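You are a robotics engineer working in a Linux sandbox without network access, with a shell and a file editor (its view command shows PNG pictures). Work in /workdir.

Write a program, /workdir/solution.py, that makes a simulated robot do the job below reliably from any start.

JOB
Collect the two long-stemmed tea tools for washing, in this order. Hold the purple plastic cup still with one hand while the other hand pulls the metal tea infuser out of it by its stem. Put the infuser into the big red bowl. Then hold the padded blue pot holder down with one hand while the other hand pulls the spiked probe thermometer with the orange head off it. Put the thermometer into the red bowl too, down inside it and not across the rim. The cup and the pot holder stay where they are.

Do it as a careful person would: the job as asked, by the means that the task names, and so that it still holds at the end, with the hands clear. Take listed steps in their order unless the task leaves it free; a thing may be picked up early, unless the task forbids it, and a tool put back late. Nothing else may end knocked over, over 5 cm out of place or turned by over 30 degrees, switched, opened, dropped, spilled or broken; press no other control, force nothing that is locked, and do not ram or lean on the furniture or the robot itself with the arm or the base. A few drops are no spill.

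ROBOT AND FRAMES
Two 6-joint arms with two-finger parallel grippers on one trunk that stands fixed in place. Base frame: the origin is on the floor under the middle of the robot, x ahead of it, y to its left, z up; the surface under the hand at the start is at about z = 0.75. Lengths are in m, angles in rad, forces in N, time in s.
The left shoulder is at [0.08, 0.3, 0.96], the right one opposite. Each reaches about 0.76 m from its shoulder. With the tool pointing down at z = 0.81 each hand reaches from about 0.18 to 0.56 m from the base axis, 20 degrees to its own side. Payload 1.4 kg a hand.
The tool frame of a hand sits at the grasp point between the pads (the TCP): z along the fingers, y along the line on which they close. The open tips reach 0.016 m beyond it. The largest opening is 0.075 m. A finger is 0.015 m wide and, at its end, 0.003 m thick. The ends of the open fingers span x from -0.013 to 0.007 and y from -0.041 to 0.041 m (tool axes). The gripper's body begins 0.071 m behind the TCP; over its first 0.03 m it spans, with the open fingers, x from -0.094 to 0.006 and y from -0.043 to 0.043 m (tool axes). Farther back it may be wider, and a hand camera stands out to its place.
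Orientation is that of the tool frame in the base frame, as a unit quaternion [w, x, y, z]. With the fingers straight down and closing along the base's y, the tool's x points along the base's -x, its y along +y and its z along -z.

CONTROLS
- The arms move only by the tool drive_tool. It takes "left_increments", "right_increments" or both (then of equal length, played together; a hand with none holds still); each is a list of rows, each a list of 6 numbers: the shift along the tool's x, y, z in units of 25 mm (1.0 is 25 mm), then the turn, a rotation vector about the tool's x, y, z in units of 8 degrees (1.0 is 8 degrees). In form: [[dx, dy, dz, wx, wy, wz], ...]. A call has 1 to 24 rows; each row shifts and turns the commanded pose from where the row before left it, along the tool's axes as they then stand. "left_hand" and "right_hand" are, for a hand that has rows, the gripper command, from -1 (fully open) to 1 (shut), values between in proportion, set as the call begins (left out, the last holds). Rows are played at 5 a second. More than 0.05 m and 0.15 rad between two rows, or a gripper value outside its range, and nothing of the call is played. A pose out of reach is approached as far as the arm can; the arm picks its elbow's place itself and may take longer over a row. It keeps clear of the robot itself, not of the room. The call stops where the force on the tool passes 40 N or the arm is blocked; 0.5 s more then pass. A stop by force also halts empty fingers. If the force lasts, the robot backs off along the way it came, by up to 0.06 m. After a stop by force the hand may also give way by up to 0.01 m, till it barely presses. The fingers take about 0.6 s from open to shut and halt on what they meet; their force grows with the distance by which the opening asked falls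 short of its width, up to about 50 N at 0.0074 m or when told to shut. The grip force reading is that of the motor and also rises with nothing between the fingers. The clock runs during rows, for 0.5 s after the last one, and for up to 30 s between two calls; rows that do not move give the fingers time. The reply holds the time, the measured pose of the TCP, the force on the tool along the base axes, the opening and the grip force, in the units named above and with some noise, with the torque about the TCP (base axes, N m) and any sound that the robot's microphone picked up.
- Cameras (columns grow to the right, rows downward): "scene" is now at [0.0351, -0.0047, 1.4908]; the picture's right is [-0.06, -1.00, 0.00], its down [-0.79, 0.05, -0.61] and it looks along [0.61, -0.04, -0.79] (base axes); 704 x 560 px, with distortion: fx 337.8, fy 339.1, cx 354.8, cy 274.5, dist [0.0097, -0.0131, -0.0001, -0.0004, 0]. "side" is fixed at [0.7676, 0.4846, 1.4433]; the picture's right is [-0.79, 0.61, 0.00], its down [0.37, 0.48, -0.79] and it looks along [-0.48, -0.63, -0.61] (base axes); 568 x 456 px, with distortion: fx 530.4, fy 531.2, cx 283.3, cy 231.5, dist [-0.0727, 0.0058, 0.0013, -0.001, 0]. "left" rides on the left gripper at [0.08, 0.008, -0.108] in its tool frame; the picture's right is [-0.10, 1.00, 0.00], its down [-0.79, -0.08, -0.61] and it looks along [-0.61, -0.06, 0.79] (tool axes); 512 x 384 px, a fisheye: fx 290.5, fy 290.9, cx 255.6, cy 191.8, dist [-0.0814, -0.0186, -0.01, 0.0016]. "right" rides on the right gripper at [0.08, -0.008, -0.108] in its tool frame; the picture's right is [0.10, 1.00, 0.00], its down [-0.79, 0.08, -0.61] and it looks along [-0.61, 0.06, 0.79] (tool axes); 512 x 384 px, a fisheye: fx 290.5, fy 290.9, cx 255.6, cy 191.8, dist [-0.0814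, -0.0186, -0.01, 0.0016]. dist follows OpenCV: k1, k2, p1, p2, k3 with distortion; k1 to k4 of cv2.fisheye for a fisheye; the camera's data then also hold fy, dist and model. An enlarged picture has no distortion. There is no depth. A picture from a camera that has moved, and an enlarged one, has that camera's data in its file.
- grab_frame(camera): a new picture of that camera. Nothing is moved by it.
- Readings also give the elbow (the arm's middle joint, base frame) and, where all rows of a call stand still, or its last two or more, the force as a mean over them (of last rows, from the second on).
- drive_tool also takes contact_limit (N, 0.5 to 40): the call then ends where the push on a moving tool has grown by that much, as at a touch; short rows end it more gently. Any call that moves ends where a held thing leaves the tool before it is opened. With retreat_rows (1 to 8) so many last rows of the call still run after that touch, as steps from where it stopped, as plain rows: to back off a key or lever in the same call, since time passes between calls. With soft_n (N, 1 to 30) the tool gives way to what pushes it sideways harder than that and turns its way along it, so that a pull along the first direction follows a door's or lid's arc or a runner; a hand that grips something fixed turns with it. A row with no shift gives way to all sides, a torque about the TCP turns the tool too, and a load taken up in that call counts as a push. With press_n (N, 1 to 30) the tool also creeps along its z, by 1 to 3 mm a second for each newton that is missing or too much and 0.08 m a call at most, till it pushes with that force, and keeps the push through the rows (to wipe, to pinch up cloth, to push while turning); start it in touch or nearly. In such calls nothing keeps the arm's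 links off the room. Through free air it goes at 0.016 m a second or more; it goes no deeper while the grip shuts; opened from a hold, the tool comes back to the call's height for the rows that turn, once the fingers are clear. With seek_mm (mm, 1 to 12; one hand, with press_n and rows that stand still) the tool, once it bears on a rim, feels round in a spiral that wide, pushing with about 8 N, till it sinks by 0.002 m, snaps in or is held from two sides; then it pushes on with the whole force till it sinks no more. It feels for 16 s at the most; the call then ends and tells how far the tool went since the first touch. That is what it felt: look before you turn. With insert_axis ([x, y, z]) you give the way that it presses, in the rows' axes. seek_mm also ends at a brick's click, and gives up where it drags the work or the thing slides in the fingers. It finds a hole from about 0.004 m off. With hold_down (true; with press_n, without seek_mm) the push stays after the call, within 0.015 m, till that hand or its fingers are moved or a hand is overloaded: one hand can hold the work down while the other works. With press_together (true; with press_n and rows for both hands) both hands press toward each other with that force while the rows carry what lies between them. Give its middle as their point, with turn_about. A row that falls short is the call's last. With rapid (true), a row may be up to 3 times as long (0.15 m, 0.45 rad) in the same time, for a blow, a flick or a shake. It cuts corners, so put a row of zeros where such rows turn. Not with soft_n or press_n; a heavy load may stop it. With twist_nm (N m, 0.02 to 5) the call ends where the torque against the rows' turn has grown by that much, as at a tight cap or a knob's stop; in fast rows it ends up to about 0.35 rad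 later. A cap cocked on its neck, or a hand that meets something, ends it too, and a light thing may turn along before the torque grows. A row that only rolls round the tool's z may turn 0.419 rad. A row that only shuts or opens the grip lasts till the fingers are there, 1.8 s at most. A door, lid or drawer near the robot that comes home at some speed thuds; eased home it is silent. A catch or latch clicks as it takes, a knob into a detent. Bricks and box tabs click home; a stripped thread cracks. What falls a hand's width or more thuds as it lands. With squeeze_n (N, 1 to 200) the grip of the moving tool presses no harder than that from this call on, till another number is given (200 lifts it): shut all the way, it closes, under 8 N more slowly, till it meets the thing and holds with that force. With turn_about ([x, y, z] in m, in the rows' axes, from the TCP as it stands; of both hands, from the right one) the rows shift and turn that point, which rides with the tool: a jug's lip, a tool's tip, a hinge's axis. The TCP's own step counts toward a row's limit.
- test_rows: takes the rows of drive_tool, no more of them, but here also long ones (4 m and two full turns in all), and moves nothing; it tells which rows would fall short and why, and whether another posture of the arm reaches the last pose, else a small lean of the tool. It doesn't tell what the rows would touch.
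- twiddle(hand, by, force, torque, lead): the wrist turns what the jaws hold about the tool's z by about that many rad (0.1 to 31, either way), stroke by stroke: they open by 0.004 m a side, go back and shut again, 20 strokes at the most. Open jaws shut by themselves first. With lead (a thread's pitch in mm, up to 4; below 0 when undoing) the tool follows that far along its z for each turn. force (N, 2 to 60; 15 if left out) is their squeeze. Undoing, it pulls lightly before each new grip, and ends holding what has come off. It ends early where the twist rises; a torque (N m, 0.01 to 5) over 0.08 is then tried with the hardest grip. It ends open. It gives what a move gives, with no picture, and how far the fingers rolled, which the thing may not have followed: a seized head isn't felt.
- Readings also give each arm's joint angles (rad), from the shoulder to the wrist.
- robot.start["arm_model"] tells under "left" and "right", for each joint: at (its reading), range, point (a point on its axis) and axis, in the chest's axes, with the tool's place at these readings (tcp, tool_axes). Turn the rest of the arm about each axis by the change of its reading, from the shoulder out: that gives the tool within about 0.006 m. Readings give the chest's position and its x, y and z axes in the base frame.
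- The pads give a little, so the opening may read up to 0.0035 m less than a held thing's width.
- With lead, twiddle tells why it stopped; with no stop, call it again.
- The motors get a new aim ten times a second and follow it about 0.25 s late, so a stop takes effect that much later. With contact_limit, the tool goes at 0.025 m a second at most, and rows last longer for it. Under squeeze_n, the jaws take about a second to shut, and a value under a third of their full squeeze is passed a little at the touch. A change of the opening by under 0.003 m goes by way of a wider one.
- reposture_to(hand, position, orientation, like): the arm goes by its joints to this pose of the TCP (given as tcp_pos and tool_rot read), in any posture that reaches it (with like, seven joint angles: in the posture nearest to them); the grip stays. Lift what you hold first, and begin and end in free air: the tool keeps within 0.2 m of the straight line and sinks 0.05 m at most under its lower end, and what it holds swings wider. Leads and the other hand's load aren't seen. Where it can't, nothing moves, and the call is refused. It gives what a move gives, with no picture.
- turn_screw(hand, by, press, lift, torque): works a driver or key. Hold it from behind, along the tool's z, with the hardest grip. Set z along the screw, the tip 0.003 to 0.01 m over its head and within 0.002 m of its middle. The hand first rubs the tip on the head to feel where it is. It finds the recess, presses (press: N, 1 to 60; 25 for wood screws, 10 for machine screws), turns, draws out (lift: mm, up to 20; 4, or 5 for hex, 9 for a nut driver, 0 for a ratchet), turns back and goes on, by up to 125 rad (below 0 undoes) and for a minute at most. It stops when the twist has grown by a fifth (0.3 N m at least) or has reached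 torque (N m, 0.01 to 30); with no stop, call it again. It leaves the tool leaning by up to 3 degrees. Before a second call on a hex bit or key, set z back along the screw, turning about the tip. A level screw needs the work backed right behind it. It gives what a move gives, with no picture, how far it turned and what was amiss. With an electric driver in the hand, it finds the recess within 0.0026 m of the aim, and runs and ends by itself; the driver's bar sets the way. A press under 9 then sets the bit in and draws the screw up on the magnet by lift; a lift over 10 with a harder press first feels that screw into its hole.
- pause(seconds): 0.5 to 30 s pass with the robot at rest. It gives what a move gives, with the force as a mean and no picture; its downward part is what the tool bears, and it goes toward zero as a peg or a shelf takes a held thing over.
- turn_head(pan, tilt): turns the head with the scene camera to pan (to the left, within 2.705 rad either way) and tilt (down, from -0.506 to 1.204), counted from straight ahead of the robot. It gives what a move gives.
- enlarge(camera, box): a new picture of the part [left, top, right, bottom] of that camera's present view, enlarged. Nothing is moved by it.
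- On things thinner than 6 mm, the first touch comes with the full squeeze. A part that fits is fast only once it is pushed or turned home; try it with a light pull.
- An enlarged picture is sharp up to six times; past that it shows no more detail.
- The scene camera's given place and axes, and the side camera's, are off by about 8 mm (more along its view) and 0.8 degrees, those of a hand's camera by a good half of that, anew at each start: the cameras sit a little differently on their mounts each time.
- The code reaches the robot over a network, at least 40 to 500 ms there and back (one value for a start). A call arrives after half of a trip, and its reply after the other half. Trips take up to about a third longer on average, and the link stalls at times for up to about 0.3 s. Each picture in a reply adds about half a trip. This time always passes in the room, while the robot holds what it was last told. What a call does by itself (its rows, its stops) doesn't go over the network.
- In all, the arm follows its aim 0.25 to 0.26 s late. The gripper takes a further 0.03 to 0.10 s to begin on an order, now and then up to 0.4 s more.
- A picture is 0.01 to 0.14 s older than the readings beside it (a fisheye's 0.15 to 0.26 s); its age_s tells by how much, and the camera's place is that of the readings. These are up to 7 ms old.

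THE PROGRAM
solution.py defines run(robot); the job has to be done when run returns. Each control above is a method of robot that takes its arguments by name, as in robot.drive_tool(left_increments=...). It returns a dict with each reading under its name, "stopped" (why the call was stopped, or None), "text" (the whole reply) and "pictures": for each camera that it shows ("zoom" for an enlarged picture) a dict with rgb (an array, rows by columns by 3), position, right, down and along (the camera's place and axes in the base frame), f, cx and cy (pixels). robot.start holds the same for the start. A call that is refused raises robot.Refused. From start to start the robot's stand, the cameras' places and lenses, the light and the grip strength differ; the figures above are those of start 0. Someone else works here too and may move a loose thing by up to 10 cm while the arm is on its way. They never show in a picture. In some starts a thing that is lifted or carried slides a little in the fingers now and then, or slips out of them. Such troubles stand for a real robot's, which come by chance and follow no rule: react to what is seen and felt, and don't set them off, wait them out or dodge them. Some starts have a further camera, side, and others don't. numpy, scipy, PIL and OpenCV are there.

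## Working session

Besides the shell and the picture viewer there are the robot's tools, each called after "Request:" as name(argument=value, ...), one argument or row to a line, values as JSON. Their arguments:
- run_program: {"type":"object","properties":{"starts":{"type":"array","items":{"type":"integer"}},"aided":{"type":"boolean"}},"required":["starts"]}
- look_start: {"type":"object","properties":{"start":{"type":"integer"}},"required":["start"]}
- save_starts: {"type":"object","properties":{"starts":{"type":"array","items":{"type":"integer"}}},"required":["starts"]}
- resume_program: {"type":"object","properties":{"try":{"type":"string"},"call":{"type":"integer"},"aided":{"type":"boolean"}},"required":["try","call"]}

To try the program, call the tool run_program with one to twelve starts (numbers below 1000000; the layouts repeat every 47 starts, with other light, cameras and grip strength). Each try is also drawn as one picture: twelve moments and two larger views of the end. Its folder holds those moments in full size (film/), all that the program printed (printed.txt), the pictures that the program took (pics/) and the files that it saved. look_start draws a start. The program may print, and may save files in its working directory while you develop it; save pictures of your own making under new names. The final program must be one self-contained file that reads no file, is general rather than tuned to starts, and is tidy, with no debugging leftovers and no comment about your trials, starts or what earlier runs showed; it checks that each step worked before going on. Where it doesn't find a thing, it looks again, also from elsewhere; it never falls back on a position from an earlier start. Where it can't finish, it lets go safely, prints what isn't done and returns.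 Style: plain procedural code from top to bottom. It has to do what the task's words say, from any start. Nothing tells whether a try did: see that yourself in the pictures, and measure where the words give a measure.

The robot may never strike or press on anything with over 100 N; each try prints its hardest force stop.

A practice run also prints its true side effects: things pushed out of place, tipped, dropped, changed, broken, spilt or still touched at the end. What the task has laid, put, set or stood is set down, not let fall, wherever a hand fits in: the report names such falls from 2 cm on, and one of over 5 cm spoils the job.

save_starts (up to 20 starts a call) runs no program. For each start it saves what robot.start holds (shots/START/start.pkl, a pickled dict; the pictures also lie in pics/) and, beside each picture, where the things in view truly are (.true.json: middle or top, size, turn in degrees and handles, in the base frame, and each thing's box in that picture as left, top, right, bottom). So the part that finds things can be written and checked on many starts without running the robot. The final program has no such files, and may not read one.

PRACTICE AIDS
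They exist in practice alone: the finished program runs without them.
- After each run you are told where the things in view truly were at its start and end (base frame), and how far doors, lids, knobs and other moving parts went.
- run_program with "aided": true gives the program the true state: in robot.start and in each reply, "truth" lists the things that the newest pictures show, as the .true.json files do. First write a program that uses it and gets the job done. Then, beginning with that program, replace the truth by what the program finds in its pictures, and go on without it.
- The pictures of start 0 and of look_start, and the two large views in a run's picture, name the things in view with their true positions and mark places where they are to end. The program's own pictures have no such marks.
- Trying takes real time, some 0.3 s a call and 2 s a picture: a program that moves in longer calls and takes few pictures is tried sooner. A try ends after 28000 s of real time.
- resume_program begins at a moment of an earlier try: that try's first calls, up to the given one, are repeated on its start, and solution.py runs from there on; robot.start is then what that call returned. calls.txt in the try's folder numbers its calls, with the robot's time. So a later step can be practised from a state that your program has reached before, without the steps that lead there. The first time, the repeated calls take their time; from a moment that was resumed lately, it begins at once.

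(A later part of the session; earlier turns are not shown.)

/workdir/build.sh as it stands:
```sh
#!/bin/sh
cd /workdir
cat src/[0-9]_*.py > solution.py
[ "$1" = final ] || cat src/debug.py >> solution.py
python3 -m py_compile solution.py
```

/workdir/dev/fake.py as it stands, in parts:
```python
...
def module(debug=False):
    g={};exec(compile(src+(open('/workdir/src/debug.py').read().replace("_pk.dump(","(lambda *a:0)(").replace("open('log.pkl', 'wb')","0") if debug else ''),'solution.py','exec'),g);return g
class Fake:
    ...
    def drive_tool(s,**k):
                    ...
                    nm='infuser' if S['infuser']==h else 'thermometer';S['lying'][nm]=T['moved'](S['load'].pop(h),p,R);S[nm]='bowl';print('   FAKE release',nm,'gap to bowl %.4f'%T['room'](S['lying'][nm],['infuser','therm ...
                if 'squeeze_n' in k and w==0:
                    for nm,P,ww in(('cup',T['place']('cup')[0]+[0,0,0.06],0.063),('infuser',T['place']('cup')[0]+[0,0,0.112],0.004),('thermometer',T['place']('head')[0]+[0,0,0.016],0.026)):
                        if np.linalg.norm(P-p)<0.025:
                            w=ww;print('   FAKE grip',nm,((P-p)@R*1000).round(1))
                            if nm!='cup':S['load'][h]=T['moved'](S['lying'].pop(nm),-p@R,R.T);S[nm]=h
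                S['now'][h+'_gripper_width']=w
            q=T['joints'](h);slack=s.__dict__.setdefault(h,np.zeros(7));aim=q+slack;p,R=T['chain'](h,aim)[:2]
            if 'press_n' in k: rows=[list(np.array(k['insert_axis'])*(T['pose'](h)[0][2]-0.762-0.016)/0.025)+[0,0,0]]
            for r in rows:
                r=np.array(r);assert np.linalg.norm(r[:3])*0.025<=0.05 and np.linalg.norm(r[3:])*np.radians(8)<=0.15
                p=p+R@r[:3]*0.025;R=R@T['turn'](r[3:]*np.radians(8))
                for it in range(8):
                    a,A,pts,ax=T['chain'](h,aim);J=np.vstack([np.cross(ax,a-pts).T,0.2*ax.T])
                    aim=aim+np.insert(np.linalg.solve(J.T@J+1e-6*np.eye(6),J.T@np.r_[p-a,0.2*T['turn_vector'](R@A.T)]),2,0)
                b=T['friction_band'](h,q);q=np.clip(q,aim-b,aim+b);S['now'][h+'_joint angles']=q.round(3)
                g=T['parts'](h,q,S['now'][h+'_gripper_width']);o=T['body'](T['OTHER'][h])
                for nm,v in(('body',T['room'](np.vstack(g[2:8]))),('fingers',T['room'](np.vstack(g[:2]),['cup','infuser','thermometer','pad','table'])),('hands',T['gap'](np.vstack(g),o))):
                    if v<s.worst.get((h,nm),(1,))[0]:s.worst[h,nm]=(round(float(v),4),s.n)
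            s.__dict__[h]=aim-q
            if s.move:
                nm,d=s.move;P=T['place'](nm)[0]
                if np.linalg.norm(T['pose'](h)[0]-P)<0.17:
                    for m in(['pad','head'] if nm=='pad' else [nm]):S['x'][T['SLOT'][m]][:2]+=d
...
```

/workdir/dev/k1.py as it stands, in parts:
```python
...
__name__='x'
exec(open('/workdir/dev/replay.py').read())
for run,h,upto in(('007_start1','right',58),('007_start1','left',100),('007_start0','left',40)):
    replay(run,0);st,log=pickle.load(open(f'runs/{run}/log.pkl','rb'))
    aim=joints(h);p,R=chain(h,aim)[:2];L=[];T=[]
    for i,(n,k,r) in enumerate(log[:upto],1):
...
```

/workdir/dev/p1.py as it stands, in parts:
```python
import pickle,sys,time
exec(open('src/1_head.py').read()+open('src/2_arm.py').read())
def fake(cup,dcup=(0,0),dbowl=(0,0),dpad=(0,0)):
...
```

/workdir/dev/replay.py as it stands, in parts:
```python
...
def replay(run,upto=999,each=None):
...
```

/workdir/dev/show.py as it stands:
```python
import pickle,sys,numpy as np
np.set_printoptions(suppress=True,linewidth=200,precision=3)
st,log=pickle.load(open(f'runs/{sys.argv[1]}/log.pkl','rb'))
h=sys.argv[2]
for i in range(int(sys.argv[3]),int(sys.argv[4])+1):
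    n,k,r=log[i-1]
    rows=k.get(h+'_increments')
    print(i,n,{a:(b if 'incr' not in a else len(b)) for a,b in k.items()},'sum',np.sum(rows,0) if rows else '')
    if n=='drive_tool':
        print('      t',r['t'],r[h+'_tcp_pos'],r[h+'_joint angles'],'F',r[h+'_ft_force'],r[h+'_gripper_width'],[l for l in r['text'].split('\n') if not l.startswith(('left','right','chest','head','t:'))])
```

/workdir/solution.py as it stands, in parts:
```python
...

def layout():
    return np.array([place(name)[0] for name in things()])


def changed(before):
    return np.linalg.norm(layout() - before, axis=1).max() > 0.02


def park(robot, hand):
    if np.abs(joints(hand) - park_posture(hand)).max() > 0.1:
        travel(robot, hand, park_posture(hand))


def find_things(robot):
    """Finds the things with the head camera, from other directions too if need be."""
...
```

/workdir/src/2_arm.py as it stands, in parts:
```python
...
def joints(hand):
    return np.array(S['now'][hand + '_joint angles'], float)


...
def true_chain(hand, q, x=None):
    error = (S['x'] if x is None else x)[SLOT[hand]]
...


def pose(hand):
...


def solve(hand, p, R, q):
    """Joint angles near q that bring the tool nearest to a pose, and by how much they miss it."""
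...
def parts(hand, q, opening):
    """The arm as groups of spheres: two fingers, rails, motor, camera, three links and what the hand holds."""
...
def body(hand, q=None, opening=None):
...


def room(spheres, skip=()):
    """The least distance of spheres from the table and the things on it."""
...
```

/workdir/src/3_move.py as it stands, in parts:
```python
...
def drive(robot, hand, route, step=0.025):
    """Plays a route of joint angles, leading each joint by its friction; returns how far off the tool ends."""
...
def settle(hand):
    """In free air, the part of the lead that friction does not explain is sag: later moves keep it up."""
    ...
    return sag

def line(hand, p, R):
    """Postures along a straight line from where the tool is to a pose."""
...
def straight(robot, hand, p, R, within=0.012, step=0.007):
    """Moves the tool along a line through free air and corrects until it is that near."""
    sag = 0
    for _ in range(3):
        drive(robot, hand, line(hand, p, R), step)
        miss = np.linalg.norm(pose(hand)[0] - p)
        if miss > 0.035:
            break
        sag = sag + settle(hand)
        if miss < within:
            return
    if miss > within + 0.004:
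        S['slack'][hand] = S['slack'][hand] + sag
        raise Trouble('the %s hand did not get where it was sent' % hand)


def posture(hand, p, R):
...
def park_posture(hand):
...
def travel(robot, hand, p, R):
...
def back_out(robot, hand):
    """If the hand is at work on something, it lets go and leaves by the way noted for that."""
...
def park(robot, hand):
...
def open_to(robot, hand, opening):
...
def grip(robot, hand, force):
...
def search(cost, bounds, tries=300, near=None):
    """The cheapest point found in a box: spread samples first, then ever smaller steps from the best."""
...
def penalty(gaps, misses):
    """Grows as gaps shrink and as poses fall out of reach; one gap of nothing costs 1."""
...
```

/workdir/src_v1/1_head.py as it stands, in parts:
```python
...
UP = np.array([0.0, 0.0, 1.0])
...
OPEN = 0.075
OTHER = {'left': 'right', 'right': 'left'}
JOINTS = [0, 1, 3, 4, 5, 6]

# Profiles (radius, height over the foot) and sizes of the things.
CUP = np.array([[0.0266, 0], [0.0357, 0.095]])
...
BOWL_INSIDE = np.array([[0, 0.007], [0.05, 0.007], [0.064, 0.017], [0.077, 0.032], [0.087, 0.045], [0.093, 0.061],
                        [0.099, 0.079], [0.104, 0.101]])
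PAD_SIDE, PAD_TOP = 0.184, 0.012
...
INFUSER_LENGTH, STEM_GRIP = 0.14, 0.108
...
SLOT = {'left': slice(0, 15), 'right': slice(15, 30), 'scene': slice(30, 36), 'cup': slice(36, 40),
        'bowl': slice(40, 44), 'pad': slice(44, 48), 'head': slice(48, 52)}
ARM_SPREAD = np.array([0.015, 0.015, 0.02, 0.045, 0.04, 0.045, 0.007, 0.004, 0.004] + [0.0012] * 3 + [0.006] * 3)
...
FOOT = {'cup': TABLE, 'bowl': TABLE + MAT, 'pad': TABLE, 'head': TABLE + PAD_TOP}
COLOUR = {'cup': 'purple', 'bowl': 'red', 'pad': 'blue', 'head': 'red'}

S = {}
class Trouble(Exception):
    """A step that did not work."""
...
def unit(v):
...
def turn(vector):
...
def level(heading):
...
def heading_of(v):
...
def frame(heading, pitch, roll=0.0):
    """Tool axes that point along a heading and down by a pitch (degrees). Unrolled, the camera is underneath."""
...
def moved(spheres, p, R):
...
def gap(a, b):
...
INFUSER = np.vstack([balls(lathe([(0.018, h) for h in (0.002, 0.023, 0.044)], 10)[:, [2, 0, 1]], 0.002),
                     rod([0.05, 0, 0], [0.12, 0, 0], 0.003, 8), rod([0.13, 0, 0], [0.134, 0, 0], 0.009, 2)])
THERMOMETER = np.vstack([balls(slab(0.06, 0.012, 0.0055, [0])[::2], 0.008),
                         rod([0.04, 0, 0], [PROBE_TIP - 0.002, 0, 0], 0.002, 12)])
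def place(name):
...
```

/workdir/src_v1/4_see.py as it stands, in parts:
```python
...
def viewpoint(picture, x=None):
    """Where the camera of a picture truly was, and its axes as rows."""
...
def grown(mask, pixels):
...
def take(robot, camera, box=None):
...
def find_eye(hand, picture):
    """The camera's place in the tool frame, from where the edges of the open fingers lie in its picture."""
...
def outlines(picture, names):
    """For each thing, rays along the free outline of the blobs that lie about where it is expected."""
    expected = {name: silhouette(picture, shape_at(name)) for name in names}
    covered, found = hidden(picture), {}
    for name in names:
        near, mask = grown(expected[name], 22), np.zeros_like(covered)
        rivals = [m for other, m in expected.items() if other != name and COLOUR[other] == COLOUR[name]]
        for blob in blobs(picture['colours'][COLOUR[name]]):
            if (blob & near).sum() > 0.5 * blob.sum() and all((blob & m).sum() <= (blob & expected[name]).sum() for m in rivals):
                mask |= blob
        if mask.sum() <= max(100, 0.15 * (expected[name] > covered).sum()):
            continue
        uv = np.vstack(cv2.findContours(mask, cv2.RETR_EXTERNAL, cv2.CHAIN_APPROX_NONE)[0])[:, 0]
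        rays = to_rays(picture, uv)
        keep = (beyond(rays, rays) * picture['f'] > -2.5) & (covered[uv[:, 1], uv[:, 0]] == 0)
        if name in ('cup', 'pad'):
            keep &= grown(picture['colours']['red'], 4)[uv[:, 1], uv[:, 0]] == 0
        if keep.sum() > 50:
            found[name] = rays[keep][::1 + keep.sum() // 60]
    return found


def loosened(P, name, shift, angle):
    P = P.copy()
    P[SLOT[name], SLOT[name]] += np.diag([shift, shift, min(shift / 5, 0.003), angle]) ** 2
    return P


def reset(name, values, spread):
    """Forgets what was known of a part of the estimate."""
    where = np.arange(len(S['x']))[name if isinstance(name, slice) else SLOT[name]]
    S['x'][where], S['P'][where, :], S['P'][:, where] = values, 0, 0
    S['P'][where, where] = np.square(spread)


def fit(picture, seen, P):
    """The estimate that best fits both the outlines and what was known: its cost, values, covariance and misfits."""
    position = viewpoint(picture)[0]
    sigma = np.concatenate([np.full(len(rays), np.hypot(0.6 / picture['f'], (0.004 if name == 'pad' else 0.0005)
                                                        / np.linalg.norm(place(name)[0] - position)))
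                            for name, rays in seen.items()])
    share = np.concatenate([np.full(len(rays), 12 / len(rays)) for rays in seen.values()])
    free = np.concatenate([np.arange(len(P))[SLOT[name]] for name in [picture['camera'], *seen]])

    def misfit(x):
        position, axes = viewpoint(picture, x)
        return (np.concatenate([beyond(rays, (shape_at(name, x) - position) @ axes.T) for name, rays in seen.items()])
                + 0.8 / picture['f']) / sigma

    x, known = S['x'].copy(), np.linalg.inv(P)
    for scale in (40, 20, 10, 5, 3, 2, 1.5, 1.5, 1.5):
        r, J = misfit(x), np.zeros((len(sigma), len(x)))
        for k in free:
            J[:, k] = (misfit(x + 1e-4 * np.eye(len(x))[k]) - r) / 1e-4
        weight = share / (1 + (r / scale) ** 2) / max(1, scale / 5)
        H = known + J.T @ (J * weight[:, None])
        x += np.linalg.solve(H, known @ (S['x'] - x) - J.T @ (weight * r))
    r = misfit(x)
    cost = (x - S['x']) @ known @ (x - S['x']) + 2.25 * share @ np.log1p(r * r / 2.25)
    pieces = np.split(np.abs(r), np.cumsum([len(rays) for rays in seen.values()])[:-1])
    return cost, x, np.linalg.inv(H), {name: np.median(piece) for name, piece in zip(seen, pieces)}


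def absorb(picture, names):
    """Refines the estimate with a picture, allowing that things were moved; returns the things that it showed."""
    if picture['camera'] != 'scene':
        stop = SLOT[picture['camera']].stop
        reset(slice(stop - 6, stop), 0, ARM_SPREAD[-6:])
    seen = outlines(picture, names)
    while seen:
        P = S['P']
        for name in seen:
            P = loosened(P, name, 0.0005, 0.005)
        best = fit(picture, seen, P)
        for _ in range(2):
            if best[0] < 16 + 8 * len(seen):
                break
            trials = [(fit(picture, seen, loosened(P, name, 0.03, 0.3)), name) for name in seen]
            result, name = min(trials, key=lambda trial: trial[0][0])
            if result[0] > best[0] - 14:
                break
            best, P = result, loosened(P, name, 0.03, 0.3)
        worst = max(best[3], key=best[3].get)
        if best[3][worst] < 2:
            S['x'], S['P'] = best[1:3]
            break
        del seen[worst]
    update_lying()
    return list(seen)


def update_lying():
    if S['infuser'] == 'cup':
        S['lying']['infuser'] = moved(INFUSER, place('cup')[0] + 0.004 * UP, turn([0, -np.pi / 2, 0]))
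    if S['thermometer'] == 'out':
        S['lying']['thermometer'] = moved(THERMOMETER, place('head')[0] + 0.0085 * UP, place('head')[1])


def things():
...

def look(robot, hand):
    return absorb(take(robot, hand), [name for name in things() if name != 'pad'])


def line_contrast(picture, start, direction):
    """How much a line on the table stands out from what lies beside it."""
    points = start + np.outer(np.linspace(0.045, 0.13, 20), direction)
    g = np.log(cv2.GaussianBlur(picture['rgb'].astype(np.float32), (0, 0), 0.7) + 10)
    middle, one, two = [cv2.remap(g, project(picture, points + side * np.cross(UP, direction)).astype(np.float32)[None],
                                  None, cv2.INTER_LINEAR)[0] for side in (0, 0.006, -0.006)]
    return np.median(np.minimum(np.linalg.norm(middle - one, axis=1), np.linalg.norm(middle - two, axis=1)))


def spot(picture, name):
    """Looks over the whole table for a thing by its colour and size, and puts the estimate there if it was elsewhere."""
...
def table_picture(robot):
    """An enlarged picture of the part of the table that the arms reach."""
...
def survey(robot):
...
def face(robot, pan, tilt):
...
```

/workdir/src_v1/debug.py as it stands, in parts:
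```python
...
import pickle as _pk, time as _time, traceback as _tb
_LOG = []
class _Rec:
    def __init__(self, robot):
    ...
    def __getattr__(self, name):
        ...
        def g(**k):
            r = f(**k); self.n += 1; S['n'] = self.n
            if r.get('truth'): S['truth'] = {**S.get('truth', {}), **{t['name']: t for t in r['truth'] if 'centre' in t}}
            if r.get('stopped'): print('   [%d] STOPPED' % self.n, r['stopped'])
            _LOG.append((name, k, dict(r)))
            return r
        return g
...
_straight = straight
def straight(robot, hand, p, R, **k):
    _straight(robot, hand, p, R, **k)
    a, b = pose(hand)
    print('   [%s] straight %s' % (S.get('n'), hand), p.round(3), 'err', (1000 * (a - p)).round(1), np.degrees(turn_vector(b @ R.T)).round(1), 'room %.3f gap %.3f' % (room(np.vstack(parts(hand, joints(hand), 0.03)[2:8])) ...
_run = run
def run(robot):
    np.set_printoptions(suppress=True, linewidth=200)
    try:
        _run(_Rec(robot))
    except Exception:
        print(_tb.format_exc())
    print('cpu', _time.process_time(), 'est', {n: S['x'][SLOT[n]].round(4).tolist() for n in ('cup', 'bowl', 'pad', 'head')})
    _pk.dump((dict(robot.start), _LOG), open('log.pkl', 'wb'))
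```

View /workdir/dev/m.png

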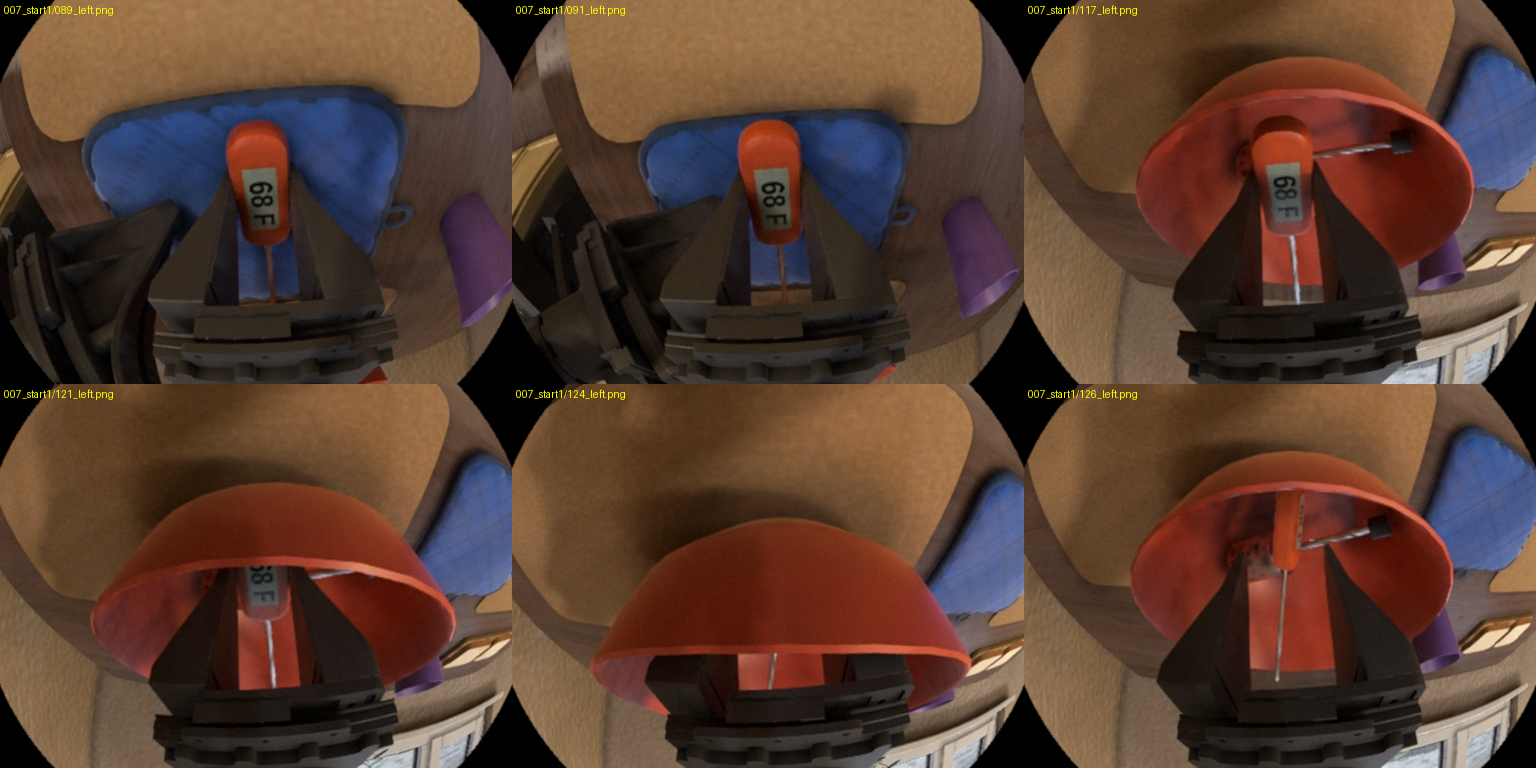

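```bash
cd /workdir && python3 - <<'E'
def sub(f,a,b):
    s=open(f).read(); assert a in s,(f,a); open(f,'w').write(s.replace(a,b))
f='src/4_see.py'
sub(f,"""        if mask.sum() <= max(100, 0.15 * (expected[name] > covered).sum()):
            continue
""","""        if mask.sum() <= max(100, 0.15 * (expected[name] > covered).sum()):
            continue
        if name == 'head' and (unit(viewpoint(picture)[0] - place(name)[0])[2] < 0.42
                               or (expected[name] & covered).sum() > 0.6 * expected[name].sum()):
            continue
""")
sub(f,"""        if name in ('cup', 'pad'):
            keep &= grown(picture['colours']['red'], 4)[uv[:, 1], uv[:, 0]] == 0
""","""        if name != 'head':
            keep &= grown(picture['colours']['purple' if name == 'bowl' else 'red'], 4)[uv[:, 1], uv[:, 0]] == 0
""")
sub(f,"""    sigma = np.concatenate([np.full(len(rays), np.hypot(0.6 / picture['f'], (0.004 if name == 'pad' else 0.0005)
                                                        / np.linalg.norm(place(name)[0] - position)))
""","""    sigma = np.concatenate([np.full(len(rays), np.hypot(0.7 / picture['f'], ROUGH[name] / np.linalg.norm(place(name)[0] - position)))
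""")
s=open(f).read()
a=s.index("def loosened(");b=s.index("def reset(")
s=s[:a]+'''def loosened(P, name, amount):
    """The covariance after a thing may have been moved, or an arm may have bent otherwise, by some amount."""
    P = P.copy()
    spread = np.r_[ARM_SPREAD[:6], np.zeros(9)] if name in OTHER else np.array([0.03, 0.03, 0.003, 0.3])
    P[SLOT[name], SLOT[name]] += np.diag(amount * spread) ** 2
    return P


'''+s[b:]
a=s.index("def absorb(");b=s.index("def update_lying(")
s=s[:a]+'''def absorb(picture, names):
    """Refines the estimate with a picture, allowing that things were moved; returns the things that it showed."""
    arms = [hand for hand in OTHER if hand == picture['camera']]
    for hand in arms:
        reset(slice(SLOT[hand].stop - 6, SLOT[hand].stop), 0, ARM_SPREAD[-6:])
        S['P'] = loosened(S['P'], hand, 0.05 + 0.25 * min(1, np.linalg.norm(joints(hand) - S['looked'][hand])))
        S['looked'][hand] = joints(hand)
    seen = outlines(picture, names)
    while seen:
        P = S['P']
        for name in seen:
            P = loosened(P, name, 0.02)
        best = fit(picture, seen, P)
        for _ in range(2):
            if best[0] < 16 + 8 * len(seen):
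                break
            trials = [(fit(picture, seen, loosened(P, name, 1)), name) for name in arms + list(seen)]
            result, name = min(trials, key=lambda trial: trial[0][0] - 5 * (trial[1] in arms))
            if result[0] > best[0] - 14:
                break
            best, P = result, loosened(P, name, 1)
        worst = max(best[3], key=best[3].get)
        if best[3][worst] < 2:
            S['x'], S['P'] = best[1:3]
            break
        del seen[worst]
    update_lying()
    return list(seen)


'''+s[b:]
a=s.index("def look(");b=s.index("def line_contrast(")
s=s[:a]+'''def layout():
    return np.array([place(name)[0] for name in things()])


def look(robot, hand, target):
    """Takes in what a hand's camera sees. It is Trouble if the target is not there or things have been moved."""
    before = layout()
    if target not in absorb(take(robot, hand), [name for name in things() if name != 'pad']):
        raise Trouble('the %s is not where it was' % target)
    if np.linalg.norm(layout() - before, axis=1).max() > 0.028:
        raise Trouble('things have been moved')


'''+s[b:]
open(f,'w').write(s)
sub('src/1_head.py',"COLOUR = {","ROUGH = {'cup': 0.0005, 'bowl': 0.001, 'pad': 0.004, 'head': 0.0006}\nCOLOUR = {")
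sub('src/1_head.py',"JOINTS = [0, 1, 3, 4, 5, 6]\n","JOINTS = [0, 1, 3, 4, 5, 6]\nSTIFFNESS = np.array([80, 80, 80, 10, 10, 10])\n")
E
cat > src/5_job.py <<'E'


# ---------------------------------------------------------------- the infuser

def find_things(robot):
    """Finds the things with the head camera, from other directions too if need be."""
    for pan, tilt in ((0, 0.92), (0.4, 0.85), (-0.4, 0.85), (0, 0.7)):
        face(robot, pan, tilt)
        if len(survey(robot)) == len(things()):
            return
        for name in things():
            spot(S['overview'], name)
    if not S['found'] >= set(things()):
        raise Trouble('not found: ' + ', '.join(sorted(set(things()) - S['found'])))


def cup_pose(heading, pitch, height, back=0.0):
    return place('cup')[0] + height * UP - (0.012 + back) * level(heading), frame(heading, pitch)


def stem_pose(heading, pitch, up=0.0):
    R = frame(heading, pitch)
    return place('cup')[0] + (0.004 + STEM_GRIP + up) * UP - 0.007 * R[:, 2], R


def plan_pull(near=None):
    """How the left hand holds the cup and how the right hand takes the stem, so that both fit."""
    def cost(v):
        q, miss = posture('left', *cup_pose(*v[:3]))
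        left, holding = parts('left', q, OPEN), body('left', q, 0.066)
        gaps = [room(np.vstack(left[:2]), ['cup', 'infuser']), room(np.vstack(left[2:]))]
        misses = [miss, solve('left', *cup_pose(*v[:3], 0.05), q)[1]]
        q = S['model']['right']['at']
        for up in (0, 0.04, 0.07, 0.11):
            q, miss = solve('right', *stem_pose(*v[3:], up), q)
            right = parts('right', q, 0.005 if up else 0.016)
            gaps += [room(np.vstack(right[2:]), ['infuser']), gap(np.vstack(right), holding if up else np.vstack(left))]
            misses.append(miss)
        return penalty(gaps, misses) + 4 * (v[2] - 0.05) + 0.002 * v[3]

    v, value = search(cost, [(-110, -35), (15, 38), (0.05, 0.068), (0, 90), (2, 14)], 300 if near is None else 100, near)
    print('plan_pull', v.round(3), round(value, 2))
    return v


def load(hand, name):
    """Notes that a tool, which lay at a known place, now rides in a hand."""
    p, R = pose(hand)
    S['load'][hand] = moved(S['lying'].pop(name), -p @ R, R.T)
    S[name] = hand
    del S['exit'][hand]


def pull_infuser(robot):
    """The left hand waits beside the cup, the right one comes round the stem, the left holds, the right pulls."""
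    plan = plan_pull()
    open_to(robot, 'left', OPEN)
    travel(robot, 'left', cup_pose(*plan[:3], 0.09)[0] + 0.1 * UP, frame(plan[0], 42))
    look(robot, 'left', 'cup')
    p, R = cup_pose(*plan[:3], 0.06)
    travel(robot, 'left', p + 0.01 * UP, R)
    look(robot, 'left', 'cup')

    open_to(robot, 'right', 0.04)
    radial = heading_of(place('cup')[0] - S['model']['right']['point'][1])
    for heading, back, up, pitch in ((radial, 0.2, 0.13, 50), (plan[3], 0.08, 0.09, 30)):
        travel(robot, 'right', stem_pose(heading, pitch, up)[0] - back * level(heading), frame(heading, pitch))
        look(robot, 'right', 'cup')
    plan = plan_pull(plan)
    travel(robot, 'right', *stem_pose(*plan[3:], 0.055))
    look(robot, 'right', 'cup')
    S['exit']['right'] = 0.03, 0.06 * UP
    straight(robot, 'right', *stem_pose(*plan[3:], 0.006))
    look(robot, 'right', 'cup')
    straight(robot, 'right', *stem_pose(*plan[3:]), within=0.003)
    open_to(robot, 'right', 0.016)

    S['exit']['left'] = OPEN, 0.012 * UP - 0.055 * level(plan[0])
    straight(robot, 'left', *cup_pose(*plan[:3], 0.028))
    look(robot, 'left', 'cup')
    straight(robot, 'left', *cup_pose(*plan[:3]), within=0.004)
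    width = grip(robot, 'left', 9)
    print('cup width', width)
    if not 0.052 < width < 0.072:
        raise Trouble('the cup is not in the grip')
    S['P'] = loosened(S['P'], 'cup', 0.1)
    look(robot, 'right', 'cup')
    straight(robot, 'right', *stem_pose(*plan[3:]), within=0.004)
    width = grip(robot, 'right', 40)
    print('stem width', width)
    if not 0.002 < width < 0.02:
        raise Trouble('the stem is not in the grip')
    take(robot, 'right')
    load('right', 'infuser')
    p, R = pose('right')
    straight(robot, 'right', p + 0.112 * UP, R, within=0.008)
    take(robot, 'right')
    park(robot, 'left')


# ---------------------------------------------------------------- the thermometer

def press_pose(u, v, heading, pitch, roll, up=0.0):
    foot, axes = place('pad')
    R = frame(heading, pitch, roll)
    corner = min((R @ [x, 0, 0.016] for x in (-0.011, 0.007)), key=lambda point: point[2])
    return foot + axes @ [u, v, PAD_TOP + up] - corner, R


def head_pose(pitch, up=0.0):
    foot, axes = place('head')
    R = frame(heading_of(axes[:, 0]), pitch)
    return foot - (0.004 + 0.3 * up) * axes[:, 0] + (0.002 + up - (R @ [0.007, 0, 0.016])[2]) * UP, R


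def plan_lift():
    """Where the right hand presses on the pot holder and how the left hand takes the thermometer."""
    def cost(v):
        q, miss = posture('right', *press_pose(*v[:5]))
        right = parts('right', q, 0)
        gaps = [room(np.vstack(right[:2]), ['pad', 'table']) - 0.006, room(np.vstack(right[2:])) - 0.004]
        misses = [miss, solve('right', *press_pose(*v[:5], 0.05), q)[1]]
        for up in (0, 0.04):
            q, miss = posture('left', *head_pose(v[5], up))
            left = parts('left', q, 0.05)
            gaps += [room(np.vstack(left[2:])), gap(np.vstack(left), np.vstack(right)) - 0.01]
            misses.append(miss)
        gaps.append(gap(S['lying']['thermometer'] + [0, 0, 0.04, 0], np.vstack(right)) - 0.006)
        return penalty(gaps, misses) + 3e-4 * (v[5] - 80) ** 2 + 4e-4 * (v[3] - 85) ** 2 + 20 * (v[0] ** 2 + v[1] ** 2)

    radial = heading_of(place('pad')[0] - S['model']['right']['point'][1])
    v, value = search(cost, [(-0.062, 0.062), (-0.062, 0.062), (radial - 60, radial + 60), (45, 90), (-140, 140), (60, 88)], 450)
    print('plan_lift', v.round(3), round(value, 2))
    return v[:5], v[5]


def hold_pad(robot, press):
    """Sets the shut fingertips on the pot holder and lets the joints' aims lead as far as a push of 5 N needs."""
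    open_to(robot, 'right', 0)
    travel(robot, 'right', *press_pose(*press, 0.07))
    before = layout()
    absorb(take(robot, 'right'), things())
    if 'pad' not in survey(robot) or np.linalg.norm(layout() - before, axis=1).max() > 0.02:
        raise Trouble('things have been moved')
    S['exit']['right'] = None, 0.05 * UP
    straight(robot, 'right', *press_pose(*press, 0.008), within=0.006)
    p, R = press_pose(*press)
    q = line('right', p, R)[-1]
    _, _, points, axes = true_chain('right', q)
    drive(robot, 'right', [q, q + np.insert(np.cross(axes, p - points) @ (-5 * UP) / STIFFNESS, 2, 0)], 0.004)
    off = pose('right')[0] - p
    print('press', off.round(4), S['slack']['right'].round(3), S['now']['right_ft_force'])
    if off[2] < -0.009 or np.linalg.norm(off) > 0.02:
        raise Trouble('the pot holder is not held down')


def lift_thermometer(robot):
    press, pitch = plan_lift()
    hold_pad(robot, press)
    open_to(robot, 'left', 0.05)
    for up in (0.09, 0.035):
        travel(robot, 'left', *head_pose(pitch, up))
        look(robot, 'left', 'head')
    S['exit']['left'] = 0.05, head_pose(pitch, 0.05)[0] - head_pose(pitch)[0]
    straight(robot, 'left', *head_pose(pitch), within=0.003)
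    width = grip(robot, 'left', 30)
    print('head width', width)
    if not 0.012 < width < 0.033:
        raise Trouble('the thermometer is not in the grip')
    S['P'] = loosened(S['P'], 'head', 0.1)
    look(robot, 'left', 'head')
    p, R = head_pose(pitch, 0.05)
    load('left', 'thermometer')
    straight(robot, 'left', p, R)
    take(robot, 'left')
    print('press after', pose('right')[0] - press_pose(*press)[0], S['now']['right_ft_force'])
    park(robot, 'right')


# ---------------------------------------------------------------- the bowl

def own_frame(spheres, shape):
    """Origin and axes of a tool's shape, given its spheres somewhere else."""
    a, b = shape[:, :3] - shape[:, :3].mean(0), spheres[:, :3] - spheres[:, :3].mean(0)
    R = Rotation.align_vectors(b, a)[0].as_matrix()
    return spheres[:, :3].mean(0) - R @ shape[:, :3].mean(0), R


def resting(shape, heading, slope, aside):
    """Origin and axes of a tool that lies at a slope in the bowl, as low as it can."""
    R = turn([0, 0, np.radians(heading)]) @ turn([0, -np.radians(slope), 0])
    spheres = moved(shape, aside * R[:, 1], R)
    shifts = np.outer(np.linspace(-0.1, 0.0, 101), level(heading))
    r = np.linalg.norm(spheres[:, :2] + shifts[:, None, :2], axis=2)
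    wall = np.interp(r + 0.7 * spheres[:, 3], *BOWL_INSIDE.T, right=1)
    heights = (wall + 0.8 * spheres[:, 3] - spheres[:, 2]).max(1)
    return place('bowl')[0] + aside * R[:, 1] + shifts[heights.argmin()] + heights.min() * UP, R


def lay_pose(hand, shape, heading, slope, aside, lean, up=0.0):
    origin, R = resting(shape, heading, slope, aside)
    held_at, held_axes = own_frame(S['load'][hand], shape)
    across = held_axes[:, 0]
    upward = unit(across[2] * across - UP)
    tool = R @ turn([np.radians(lean), 0, 0]) @ np.array([across, np.cross(upward, across), upward])
    return origin + up * UP - min(0.003 + 0.3 * up, 0.01) * level(heading) - tool @ held_at, tool


def lay_in_bowl(robot, name, shape, slopes, opening):
    hand = S[name]

    def cost(v):
        q, miss = posture(hand, *lay_pose(hand, shape, *v))
        groups = parts(hand, q, opening)
        q, miss_above = solve(hand, *lay_pose(hand, shape, *v, 0.07), q)
        gaps = [room(np.vstack(groups[:-1])) - 0.004, room(body(hand, q)), room(groups[-1], ['bowl', 'table'])]
        return penalty(gaps, [miss, miss_above]) + 0.01 * (v[1] - slopes[0]) + 2e-4 * v[3] ** 2 + 500 * v[2] ** 2

    v, value = search(cost, [(-180, 180), slopes, (-0.015, 0.015), (-25, 25)])
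    print('lay', v.round(3), round(value, 2))
    travel(robot, hand, *lay_pose(hand, shape, *v, 0.11))
    look(robot, hand, 'bowl')
    straight(robot, hand, *lay_pose(hand, shape, *v, 0.04), step=0.012)
    look(robot, hand, 'bowl')
    S['exit'][hand] = None, 0.07 * UP
    straight(robot, hand, *lay_pose(hand, shape, *v, 0.014), within=0.005)
    for up in np.arange(0.004, -0.02, -0.006):
        p, R = lay_pose(hand, shape, *v, up)
        drive(robot, hand, line(hand, p, R), 0.004)
        print('   lower', round(up, 3), (pose(hand)[0] - p).round(4), S['now'][hand + '_ft_force'])
        if pose(hand)[0][2] - p[2] > 0.005:
            break
    drive(robot, hand, [joints(hand)])
    take(robot, hand)
    S['lying'][name] = moved(S['load'].pop(hand), *pose(hand))
    S[name] = 'bowl'
    open_to(robot, hand, opening)
    take(robot, hand)
    back_out(robot, hand)
    take(robot, hand)
    park(robot, hand)


# ---------------------------------------------------------------- the job

def begin(robot):
    start = robot.start
    S.update(now=start, chest=np.array(start['chest position']), x=np.zeros(52), P=np.eye(52), load={}, lying={}, exit={},
             found=set(), infuser='cup', thermometer='out', slack={hand: np.zeros(7) for hand in OTHER},
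             model={hand: {key: np.array(value, float) for key, value in start['arm_model'][hand].items()} for hand in OTHER})
    S['eye'] = {hand: find_eye(hand, start['pictures'][hand]) for hand in OTHER}
    S['looked'] = {hand: joints(hand) for hand in OTHER}
    for hand in OTHER:
        reset(hand, 0, ARM_SPREAD)
        p, R = pose(hand)
        drive(robot, hand, [posture(hand, p + 0.07 * UP, R)[0], park_posture(hand)])
        settle(hand)


def next_step(robot):
    if S['infuser'] == 'cup':
        pull_infuser(robot)
    elif S['infuser'] in OTHER:
        lay_in_bowl(robot, 'infuser', INFUSER, (12, 30), 0.026)
    elif S['infuser'] != 'bowl':
        raise Trouble('the infuser is lost')
    elif S['thermometer'] == 'out':
        survey(robot)
        lift_thermometer(robot)
    else:
        lay_in_bowl(robot, 'thermometer', THERMOMETER, (13, 16), 0.04)


def recover(robot):
    for name in ('infuser', 'thermometer'):
        if S[name] in OTHER and S['now'][S[name] + '_gripper_width'] < 0.002:
            take(robot, S[name])
            del S['load'][S[name]]
            S[name] = 'out'
    for hand in OTHER:
        back_out(robot, hand)
    for hand in OTHER:
        if hand not in S['load']:
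            park(robot, hand)
    find_things(robot)


def run(robot):
    begin(robot)
    find_things(robot)
    troubles = 0
    while S['thermometer'] != 'bowl' and troubles < 3:
        try:
            next_step(robot)
        except Trouble as trouble:
            print('TROUBLE', trouble)
            troubles += 1
            recover(robot)
    open_to(robot, 'right', OPEN)
    table_picture(robot)
E
python3 - <<'E'
def sub(f,a,b):
    s=open(f).read(); assert a in s,(f,a); open(f,'w').write(s.replace(a,b))
sub('/workdir/src/debug.py',"""            _LOG.append((name, k, dict(r)))""","""            _LOG.append((name, k, dict(r)))
            _STATES[self.n - 1] = _last[0]; _last[0] = None""")
sub('/workdir/src/debug.py',"""            r = f(**k); self.n += 1""","""            _last[0] = _snap(); r = f(**k); self.n += 1""")
sub('/workdir/src/debug.py',"_LOG = []\n","""_LOG = []; _STATES = {}; _last = [None]
import copy as _copy
def _snap():
    return _copy.deepcopy({k: v for k, v in S.items() if k not in ('now', 'overview', 'truth', 'fits') and not k.startswith('picture')})
""")
sub('/workdir/src/debug.py',"_pk.dump((dict(robot.start), _LOG), open('log.pkl', 'wb'))","_pk.dump((dict(robot.start), _LOG, _STATES), open('log.pkl', 'wb'))")
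sub('/workdir/src/debug.py',"""def straight(robot, hand, p, R, **k):
    _straight(robot, hand, p, R, **k)
""","""def straight(robot, hand, p, R, **k):
    n0 = S.get('n')
    _straight(robot, hand, p, R, **k)
""")
sub('/workdir/src/debug.py',"""print('   [%s] straight %s' % (S.get('n'), hand)""","""print('   [%s-%s] straight %s' % (n0 + 1, S.get('n'), hand)""")
sub('/workdir/src/debug.py',"_run = run\n","""_next = next_step
def next_step(robot):
    print('STEP at call', S.get('n'), S['infuser'], S['thermometer'], 't', S['now']['t']); _next(robot)
_run = run
""")
sub('/workdir/dev/fake.py',"""            if 'press_n' in k: rows=[list(np.array(k['insert_axis'])*(T['pose'](h)[0][2]-0.762-0.016)/0.025)+[0,0,0]]
""","")
sub('/workdir/dev/fake.py',"""q=np.clip(q,aim-b,aim+b);""","""q0=q;q=np.clip(q,aim-b,aim+b)
                if h=='right' and S['now'][h+'_gripper_width']<0.001 and T['parts'](h,q,0)[0][:,2].min()<0.762:q=q0
                if h in S['load'] and T['room'](T['parts'](h,q,0)[-1],['table','cup','pad'])<-0.002 and T['pose'](h)[0][2]>T['true_chain'](h,q)[0][2]:q=q0
                """)
E
python3 dev/fake.py 1 0
```

```text
   [5] scene dtcp  {'cup': [-8, -5, 1], 'bowl': [-21, 5, -1], 'pad': [40, 3, 0], 'head': [0, 2, 0]} [(7, {'cup': 0.3, 'bowl': 0.2, 'pad': 0.1, 'head': 0.2})] 1 
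STEP at call 5 cup out t 0.0
plan_pull [-79.157  25.826   0.064  71.854   4.429] 0.51
   [8] left dtcp [-3.0, -7.0, -4.0] {'cup': [6, 10, -1], 'bowl': [4, 8, 1], 'head': [4, 9, 0]} [(12, {'cup': 0.4, 'bowl': 0.3, 'head': 0.3})] 1 
   [10] left dtcp [0.0, 1.0, 1.0] {'cup': [0, 0, 0], 'bowl': [-1, 1, 0]} [(5, {'cup': 0.5, 'bowl': 0.3})] 1 
   [13] right dtcp [11.0, 2.0, 11.0] {'cup': [0, 3, 0], 'bowl': [1, 4, 0], 'head': [1, 4, 0]} [(14, {'cup': 0.4, 'bowl': 0.2, 'head': 0.5})] 1 
   [15] right dtcp [-0.0, -2.0, 1.0] {'cup': [1, 2, 0]} [(3, {'cup': 0.3})] 1 
plan_pull [-77.417  24.513   0.067  64.692   3.305] 0.77
   [17] right dtcp [-4.0, -2.0, -0.0] {'cup': [2, 4, 0]} [(19, {'cup': 0.8})] 1 
   [18-18] straight right [0.654 0.148 0.869] err [-2.7 -1.5 -1.2] [-0.  -0.1 -0.3] room 0.015 gap 0.046
   [19] right dtcp [-0.0, 0.0, -3.0] {'cup': [1, 0, 0]} [(8, {'cup': 0.6})] 1 
   [20-22] straight right [0.655 0.148 0.863] err [-3.5 -1.7 -1.3] [ 0.  -0.1 -0.4] room 0.012 gap 0.044
   [24-24] straight left [0.649 0.194 0.818] err [ 0.2 -0.2  0.4] [-0.  -0.1  0. ] room 0.018 gap 0.031
   [25] left dtcp [0.0, 1.0, 0.0] {'cup': [-1, 0, 0], 'bowl': [0, 0, 0]} [(8, {'cup': 0.5, 'bowl': 0.2})] 1 
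   [26-26] straight left [0.654 0.166 0.818] err [ 0.1 -0.2  0.1] [-0.  -0.1 -0. ] room 0.017 gap 0.009
   FAKE grip cup [ 1.6 -0.  14.1]
cup width 0.063
   [28] right dtcp [0.0, 0.0, -1.0] {'cup': [1, 0, 0]} [(3, {'cup': 0.4})] 1 
   [29-29] straight right [0.655 0.148 0.863] err [-3.1 -1.8  0.2] [ 0.1 -0.2 -0.5] room 0.013 gap 0.008
   FAKE grip infuser [ 5.3 -0.7  4.8]
stem width 0.004
   [32-32] straight right [0.651 0.147 0.975] err [-1.9 -1.3  0. ] [ 0.2 -0.3 -0.3] room 0.028 gap 0.013
STEP at call 36 right out t 0.0
lay [24.813 24.335 -0.001  0.852] 0.15
   [38] right dtcp [5.0, 1.0, 1.0] {'cup': [0, 0, 0], 'bowl': [1, 0, -1], 'head': [0, 0, 0]} [(12, {'cup': 0.4, 'bowl': 0.2, 'head': 0.3})] 1 
   [39-39] straight right [ 0.526 -0.034  0.87 ] err [ 0.2 -0.   0.3] [ 0.  -0.1 -0.1] room 0.030 gap 0.319
   [40] right dtcp [0.0, -1.0, 0.0] {'cup': [0, 0, 0], 'bowl': [0, 0, 0]} [(11, {'cup': 0.3, 'bowl': 0.2})] 1 
   [41-41] straight right [ 0.529 -0.033  0.844] err [ 0.  -0.   0.3] [-0. -0.  0.] room 0.030 gap 0.321
   lower 0.004 [-0.0009 -0.0003  0.0033] [-1.1, -1.0, -0.5]
   lower -0.002 [-0.0025 -0.001   0.0093] [-1.1, -1.0, -0.5]
   FAKE release infuser gap to bowl 0.0008
STEP at call 50 bowl out t 0.0
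   [51] scene dtcp  {'cup': [0, 0, 0], 'bowl': [0, 1, 0], 'pad': [0, 0, 0], 'head': [0, 0, 0]} [(8, {'cup': 0.6, 'bowl': 0.2, 'pad': 0.1, 'head': 0.3})] 1 
plan_lift [  -0.062   -0.062   42.796   71.559 -100.522   71.645] 0.35
   [55] right dtcp [1.0, -2.0, 0.0] {'bowl': [-1, 0, 0], 'pad': [0, 1, 0], 'head': [0, 1, 0]} [(5, {'bowl': 0.1, 'pad': 0.1, 'head': 0.3})] 1 
   [56] scene dtcp  {'cup': [0, 0, 0], 'bowl': [0, 0, 0], 'pad': [0, 0, 0]} [(5, {'cup': 0.6, 'bowl': 0.2, 'pad': 0.1})] 1 
   [57-57] straight right [0.411 0.099 0.785] err [-0.2  0.4 -0.1] [-0.  -0.   0.1] room 0.030 gap 0.171
press [-0.0004  0.0005 -0.0001] [-0.004  0.045  0.     0.025  0.043 -0.03   0.01 ] [-1.1, -1.0, -0.5]
   [61] left dtcp [0.0, -1.0, -1.0] {'cup': [-1, 0, 0], 'bowl': [0, 0, 0], 'head': [0, 0, 0]} [(12, {'cup': 0.6, 'bowl': 0.2, 'head': 0.3})] 1 
   [63] left dtcp [0.0, 1.0, 0.0] {'cup': [-1, 0, 0], 'bowl': [0, 0, 0], 'head': [0, 0, 0]} [(9, {'cup': 0.5, 'bowl': 0.2, 'head': 0.2})] 1 
   [64-64] straight left [0.478 0.22  0.782] err [ 0.  -0.2 -0.1] [-0. -0. -0.] room 0.030 gap 0.029
   FAKE grip thermometer [-2.5 -0.1  4. ]
head width 0.026
   [66] left dtcp [1.0, -0.0, -0.0] {'cup': [0, 0, 0]} [(9, {'cup': 0.7})] 1 
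TROUBLE the head is not where it was
   FAKE release thermometer gap to bowl 0.0005
   [75] scene dtcp  {'cup': [-1, 11, 1], 'bowl': [-1, -2, 0], 'pad': [0, -2, 0]} [(6, {'cup': 0.3, 'bowl': 0.2, 'pad': 0.1})] 1 
   [78] scene dtcp  {'cup': [-4, 20, 1], 'bowl': [-1, -1, 0], 'pad': [0, -1, 0]} [(8, {'cup': 0.4, 'bowl': 0.3, 'pad': 0.1})] 1 
   [81] scene dtcp  {'cup': [-2, -1, 1], 'bowl': [-1, -1, 0], 'pad': [0, -1, 0]} [(7, {'cup': 0.4, 'bowl': 0.2, 'pad': 0.1})] 1 
   [84] scene dtcp  {'cup': [-1, -1, 1], 'bowl': [-1, -1, 0], 'pad': [0, -1, 0]} [(6, {'cup': 0.4, 'bowl': 0.2, 'pad': 0.1})] 1 
STEP at call 84 bowl out t 0.0
   [85] scene dtcp  {'cup': [0, 0, 0], 'bowl': [0, 0, 0], 'pad': [0, 0, 0]} [(5, {'cup': 0.4, 'bowl': 0.3, 'pad': 0.1})] 1 
plan_lift [  -0.062   -0.039   31.55    67.76  -140.      79.823] 0.33
   [89] right dtcp [-0.0, 0.0, -0.0] {'bowl': [0, 0, 0], 'pad': [0, 0, 0]} [(2, {'bowl': 0.2, 'pad': 0.1})] 1 
   [90] scene dtcp  {'cup': [0, 0, 0], 'bowl': [0, 0, 0], 'pad': [0, 0, 0]} [(3, {'cup': 0.3, 'bowl': 0.2, 'pad': 0.1})] 1 
   [91-91] straight right [0.409 0.123 0.787] err [ 0.2 -0.  -0.1] [-0. -0. -0.] room 0.030 gap 0.172
press [ 0.     -0.0003 -0.0002] [ 0.004  0.047  0.     0.025  0.055 -0.035  0.009] [-1.1, -1.0, -0.5]
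   [95] left dtcp [-0.0, -1.0, -0.0] {'cup': [3, 1, -2], 'bowl': [0, 0, 0]} [(9, {'cup': 0.6, 'bowl': 0.3})] 1 
TROUBLE the head is not where it was
   [102] scene dtcp  {'cup': [0, -1, 0], 'bowl': [0, 0, 0], 'pad': [0, -1, 0]} [(5, {'cup': 0.4, 'bowl': 0.2, 'pad': 0.1})] 1 
   [105] scene dtcp  {'cup': [0, -1, 0], 'bowl': [0, 0, 0], 'pad': [0, 0, 0]} [(6, {'cup': 0.4, 'bowl': 0.2, 'pad': 0.1})] 1 
   [108] scene dtcp  {'cup': [-1, -1, 0], 'bowl': [0, 0, 0], 'pad': [0, 0, 0]} [(6, {'cup': 0.4, 'bowl': 0.2, 'pad': 0.1})] 1 
   [111] scene dtcp  {'cup': [0, -1, 0], 'bowl': [0, 0, 0], 'pad': [0, -1, 0]} [(6, {'cup': 0.4, 'bowl': 0.2, 'pad': 0.1})] 1 
STEP at call 111 bowl out t 0.0
   [112] scene dtcp  {'cup': [0, 0, 0], 'bowl': [0, 0, 0], 'pad': [0, 0, 0]} [(5, {'cup': 0.4, 'bowl': 0.2, 'pad': 0.1})] 1 
plan_lift [  -0.057   -0.062   38.143   74.342 -119.676   65.123] 0.32
   [116] right dtcp [0.0, 0.0, 0.0] {'bowl': [0, 0, 0], 'pad': [0, 0, 0]} [(2, {'bowl': 0.2, 'pad': 0.2})] 1 
   [117] scene dtcp  {'cup': [0, 0, 0], 'bowl': [0, 0, 0], 'pad': [0, 0, 0]} [(5, {'cup': 0.4, 'bowl': 0.2, 'pad': 0.0})] 1 
   [118-118] straight right [0.415 0.096 0.786] err [-0.  -0.1 -0.2] [-0.  0. -0.] room 0.030 gap 0.185
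press [ 0.     -0.0001 -0.0003] [-0.002  0.046  0.     0.025  0.043 -0.03   0.008] [-1.1, -1.0, -0.5]
   [122] left dtcp [1.0, 0.0, -0.0] {'cup': [1, 0, 0], 'bowl': [0, 0, 0]} [(9, {'cup': 0.6, 'bowl': 0.3})] 1 
TROUBLE the head is not where it was
   [129] scene dtcp  {'cup': [0, -1, 0], 'bowl': [0, 0, 0], 'pad': [0, 0, 0]} [(5, {'cup': 0.3, 'bowl': 0.2, 'pad': 0.1})] 1 
   [132] scene dtcp  {'cup': [0, 0, 0], 'bowl': [0, 0, 0], 'pad': [0, 0, 0]} [(6, {'cup': 0.4, 'bowl': 0.2, 'pad': 0.1})] 1 
   [135] scene dtcp  {'cup': [0, 0, 0], 'bowl': [0, 0, 0], 'pad': [0, 0, 0]} [(6, {'cup': 0.4, 'bowl': 0.3, 'pad': 0.1})] 1 
   [138] scene dtcp  {'cup': [0, 0, 0], 'bowl': [0, 0, 0], 'pad': [0, 0, 0]} [(6, {'cup': 0.4, 'bowl': 0.2, 'pad': 0.1})] 1 
cpu 60.099764082 est {'cup': [0.6519, 0.144, 0.752, 0.2904], 'bowl': [0.4965, -0.0541, 0.753, 0.653], 'pad': [0.4653, 0.1637, 0.7488, 0.0025], 'head': [0.4762, 0.2079, 0.7621, 4.7146]}
{('left', 'body'): (0.0158, 16), ('left', 'fingers'): (0.04, 1), ('left', 'hands'): (0.0068, 17), ('right', 'body'): (0.0122, 9), ('right', 'fingers'): (0.0264, 58), ('right', 'hands'): (0.0073, 18)}
```

```bash
cd /workdir && python3 - <<'E'
def sub(f,a,b):
    s=open(f).read(); assert a in s,(f,a); open(f,'w').write(s.replace(a,b))
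sub('src/5_job.py',"""    look(robot, 'left', 'head')
    p, R = head_pose(pitch, 0.05)""","""    absorb(take(robot, 'left'), ['head'])
    p, R = head_pose(pitch, 0.05)""")
sub('src/3_move.py',"""        drive(robot, hand, line(hand, p, R), step)
        miss = np.linalg.norm(pose(hand)[0] - p)
        if miss > 0.035:
""","""        route = line(hand, p, R)
        if np.linalg.norm(true_chain(hand, route[-1])[0] - p) > within + 0.006:
            raise Trouble('the %s hand cannot reach that far' % hand)
        miss = drive(robot, hand, route, step)
        if miss > 0.035:
""")
for f in ('dev/show.py','dev/replay.py','dev/k1.py'):
    s=open(f).read().replace("st,log=pickle.load(open(f'runs/{sys.argv[1]}/log.pkl','rb'))","st,log=pickle.load(open(f'runs/{sys.argv[1]}/log.pkl','rb'))[:2]").replace("log.pkl','rb'))\n","log.pkl','rb'))[:2]\n").replace("[:2][:2]","[:2]");open(f,'w').write(s)
E
./build.sh
```

```text
(no output)
```

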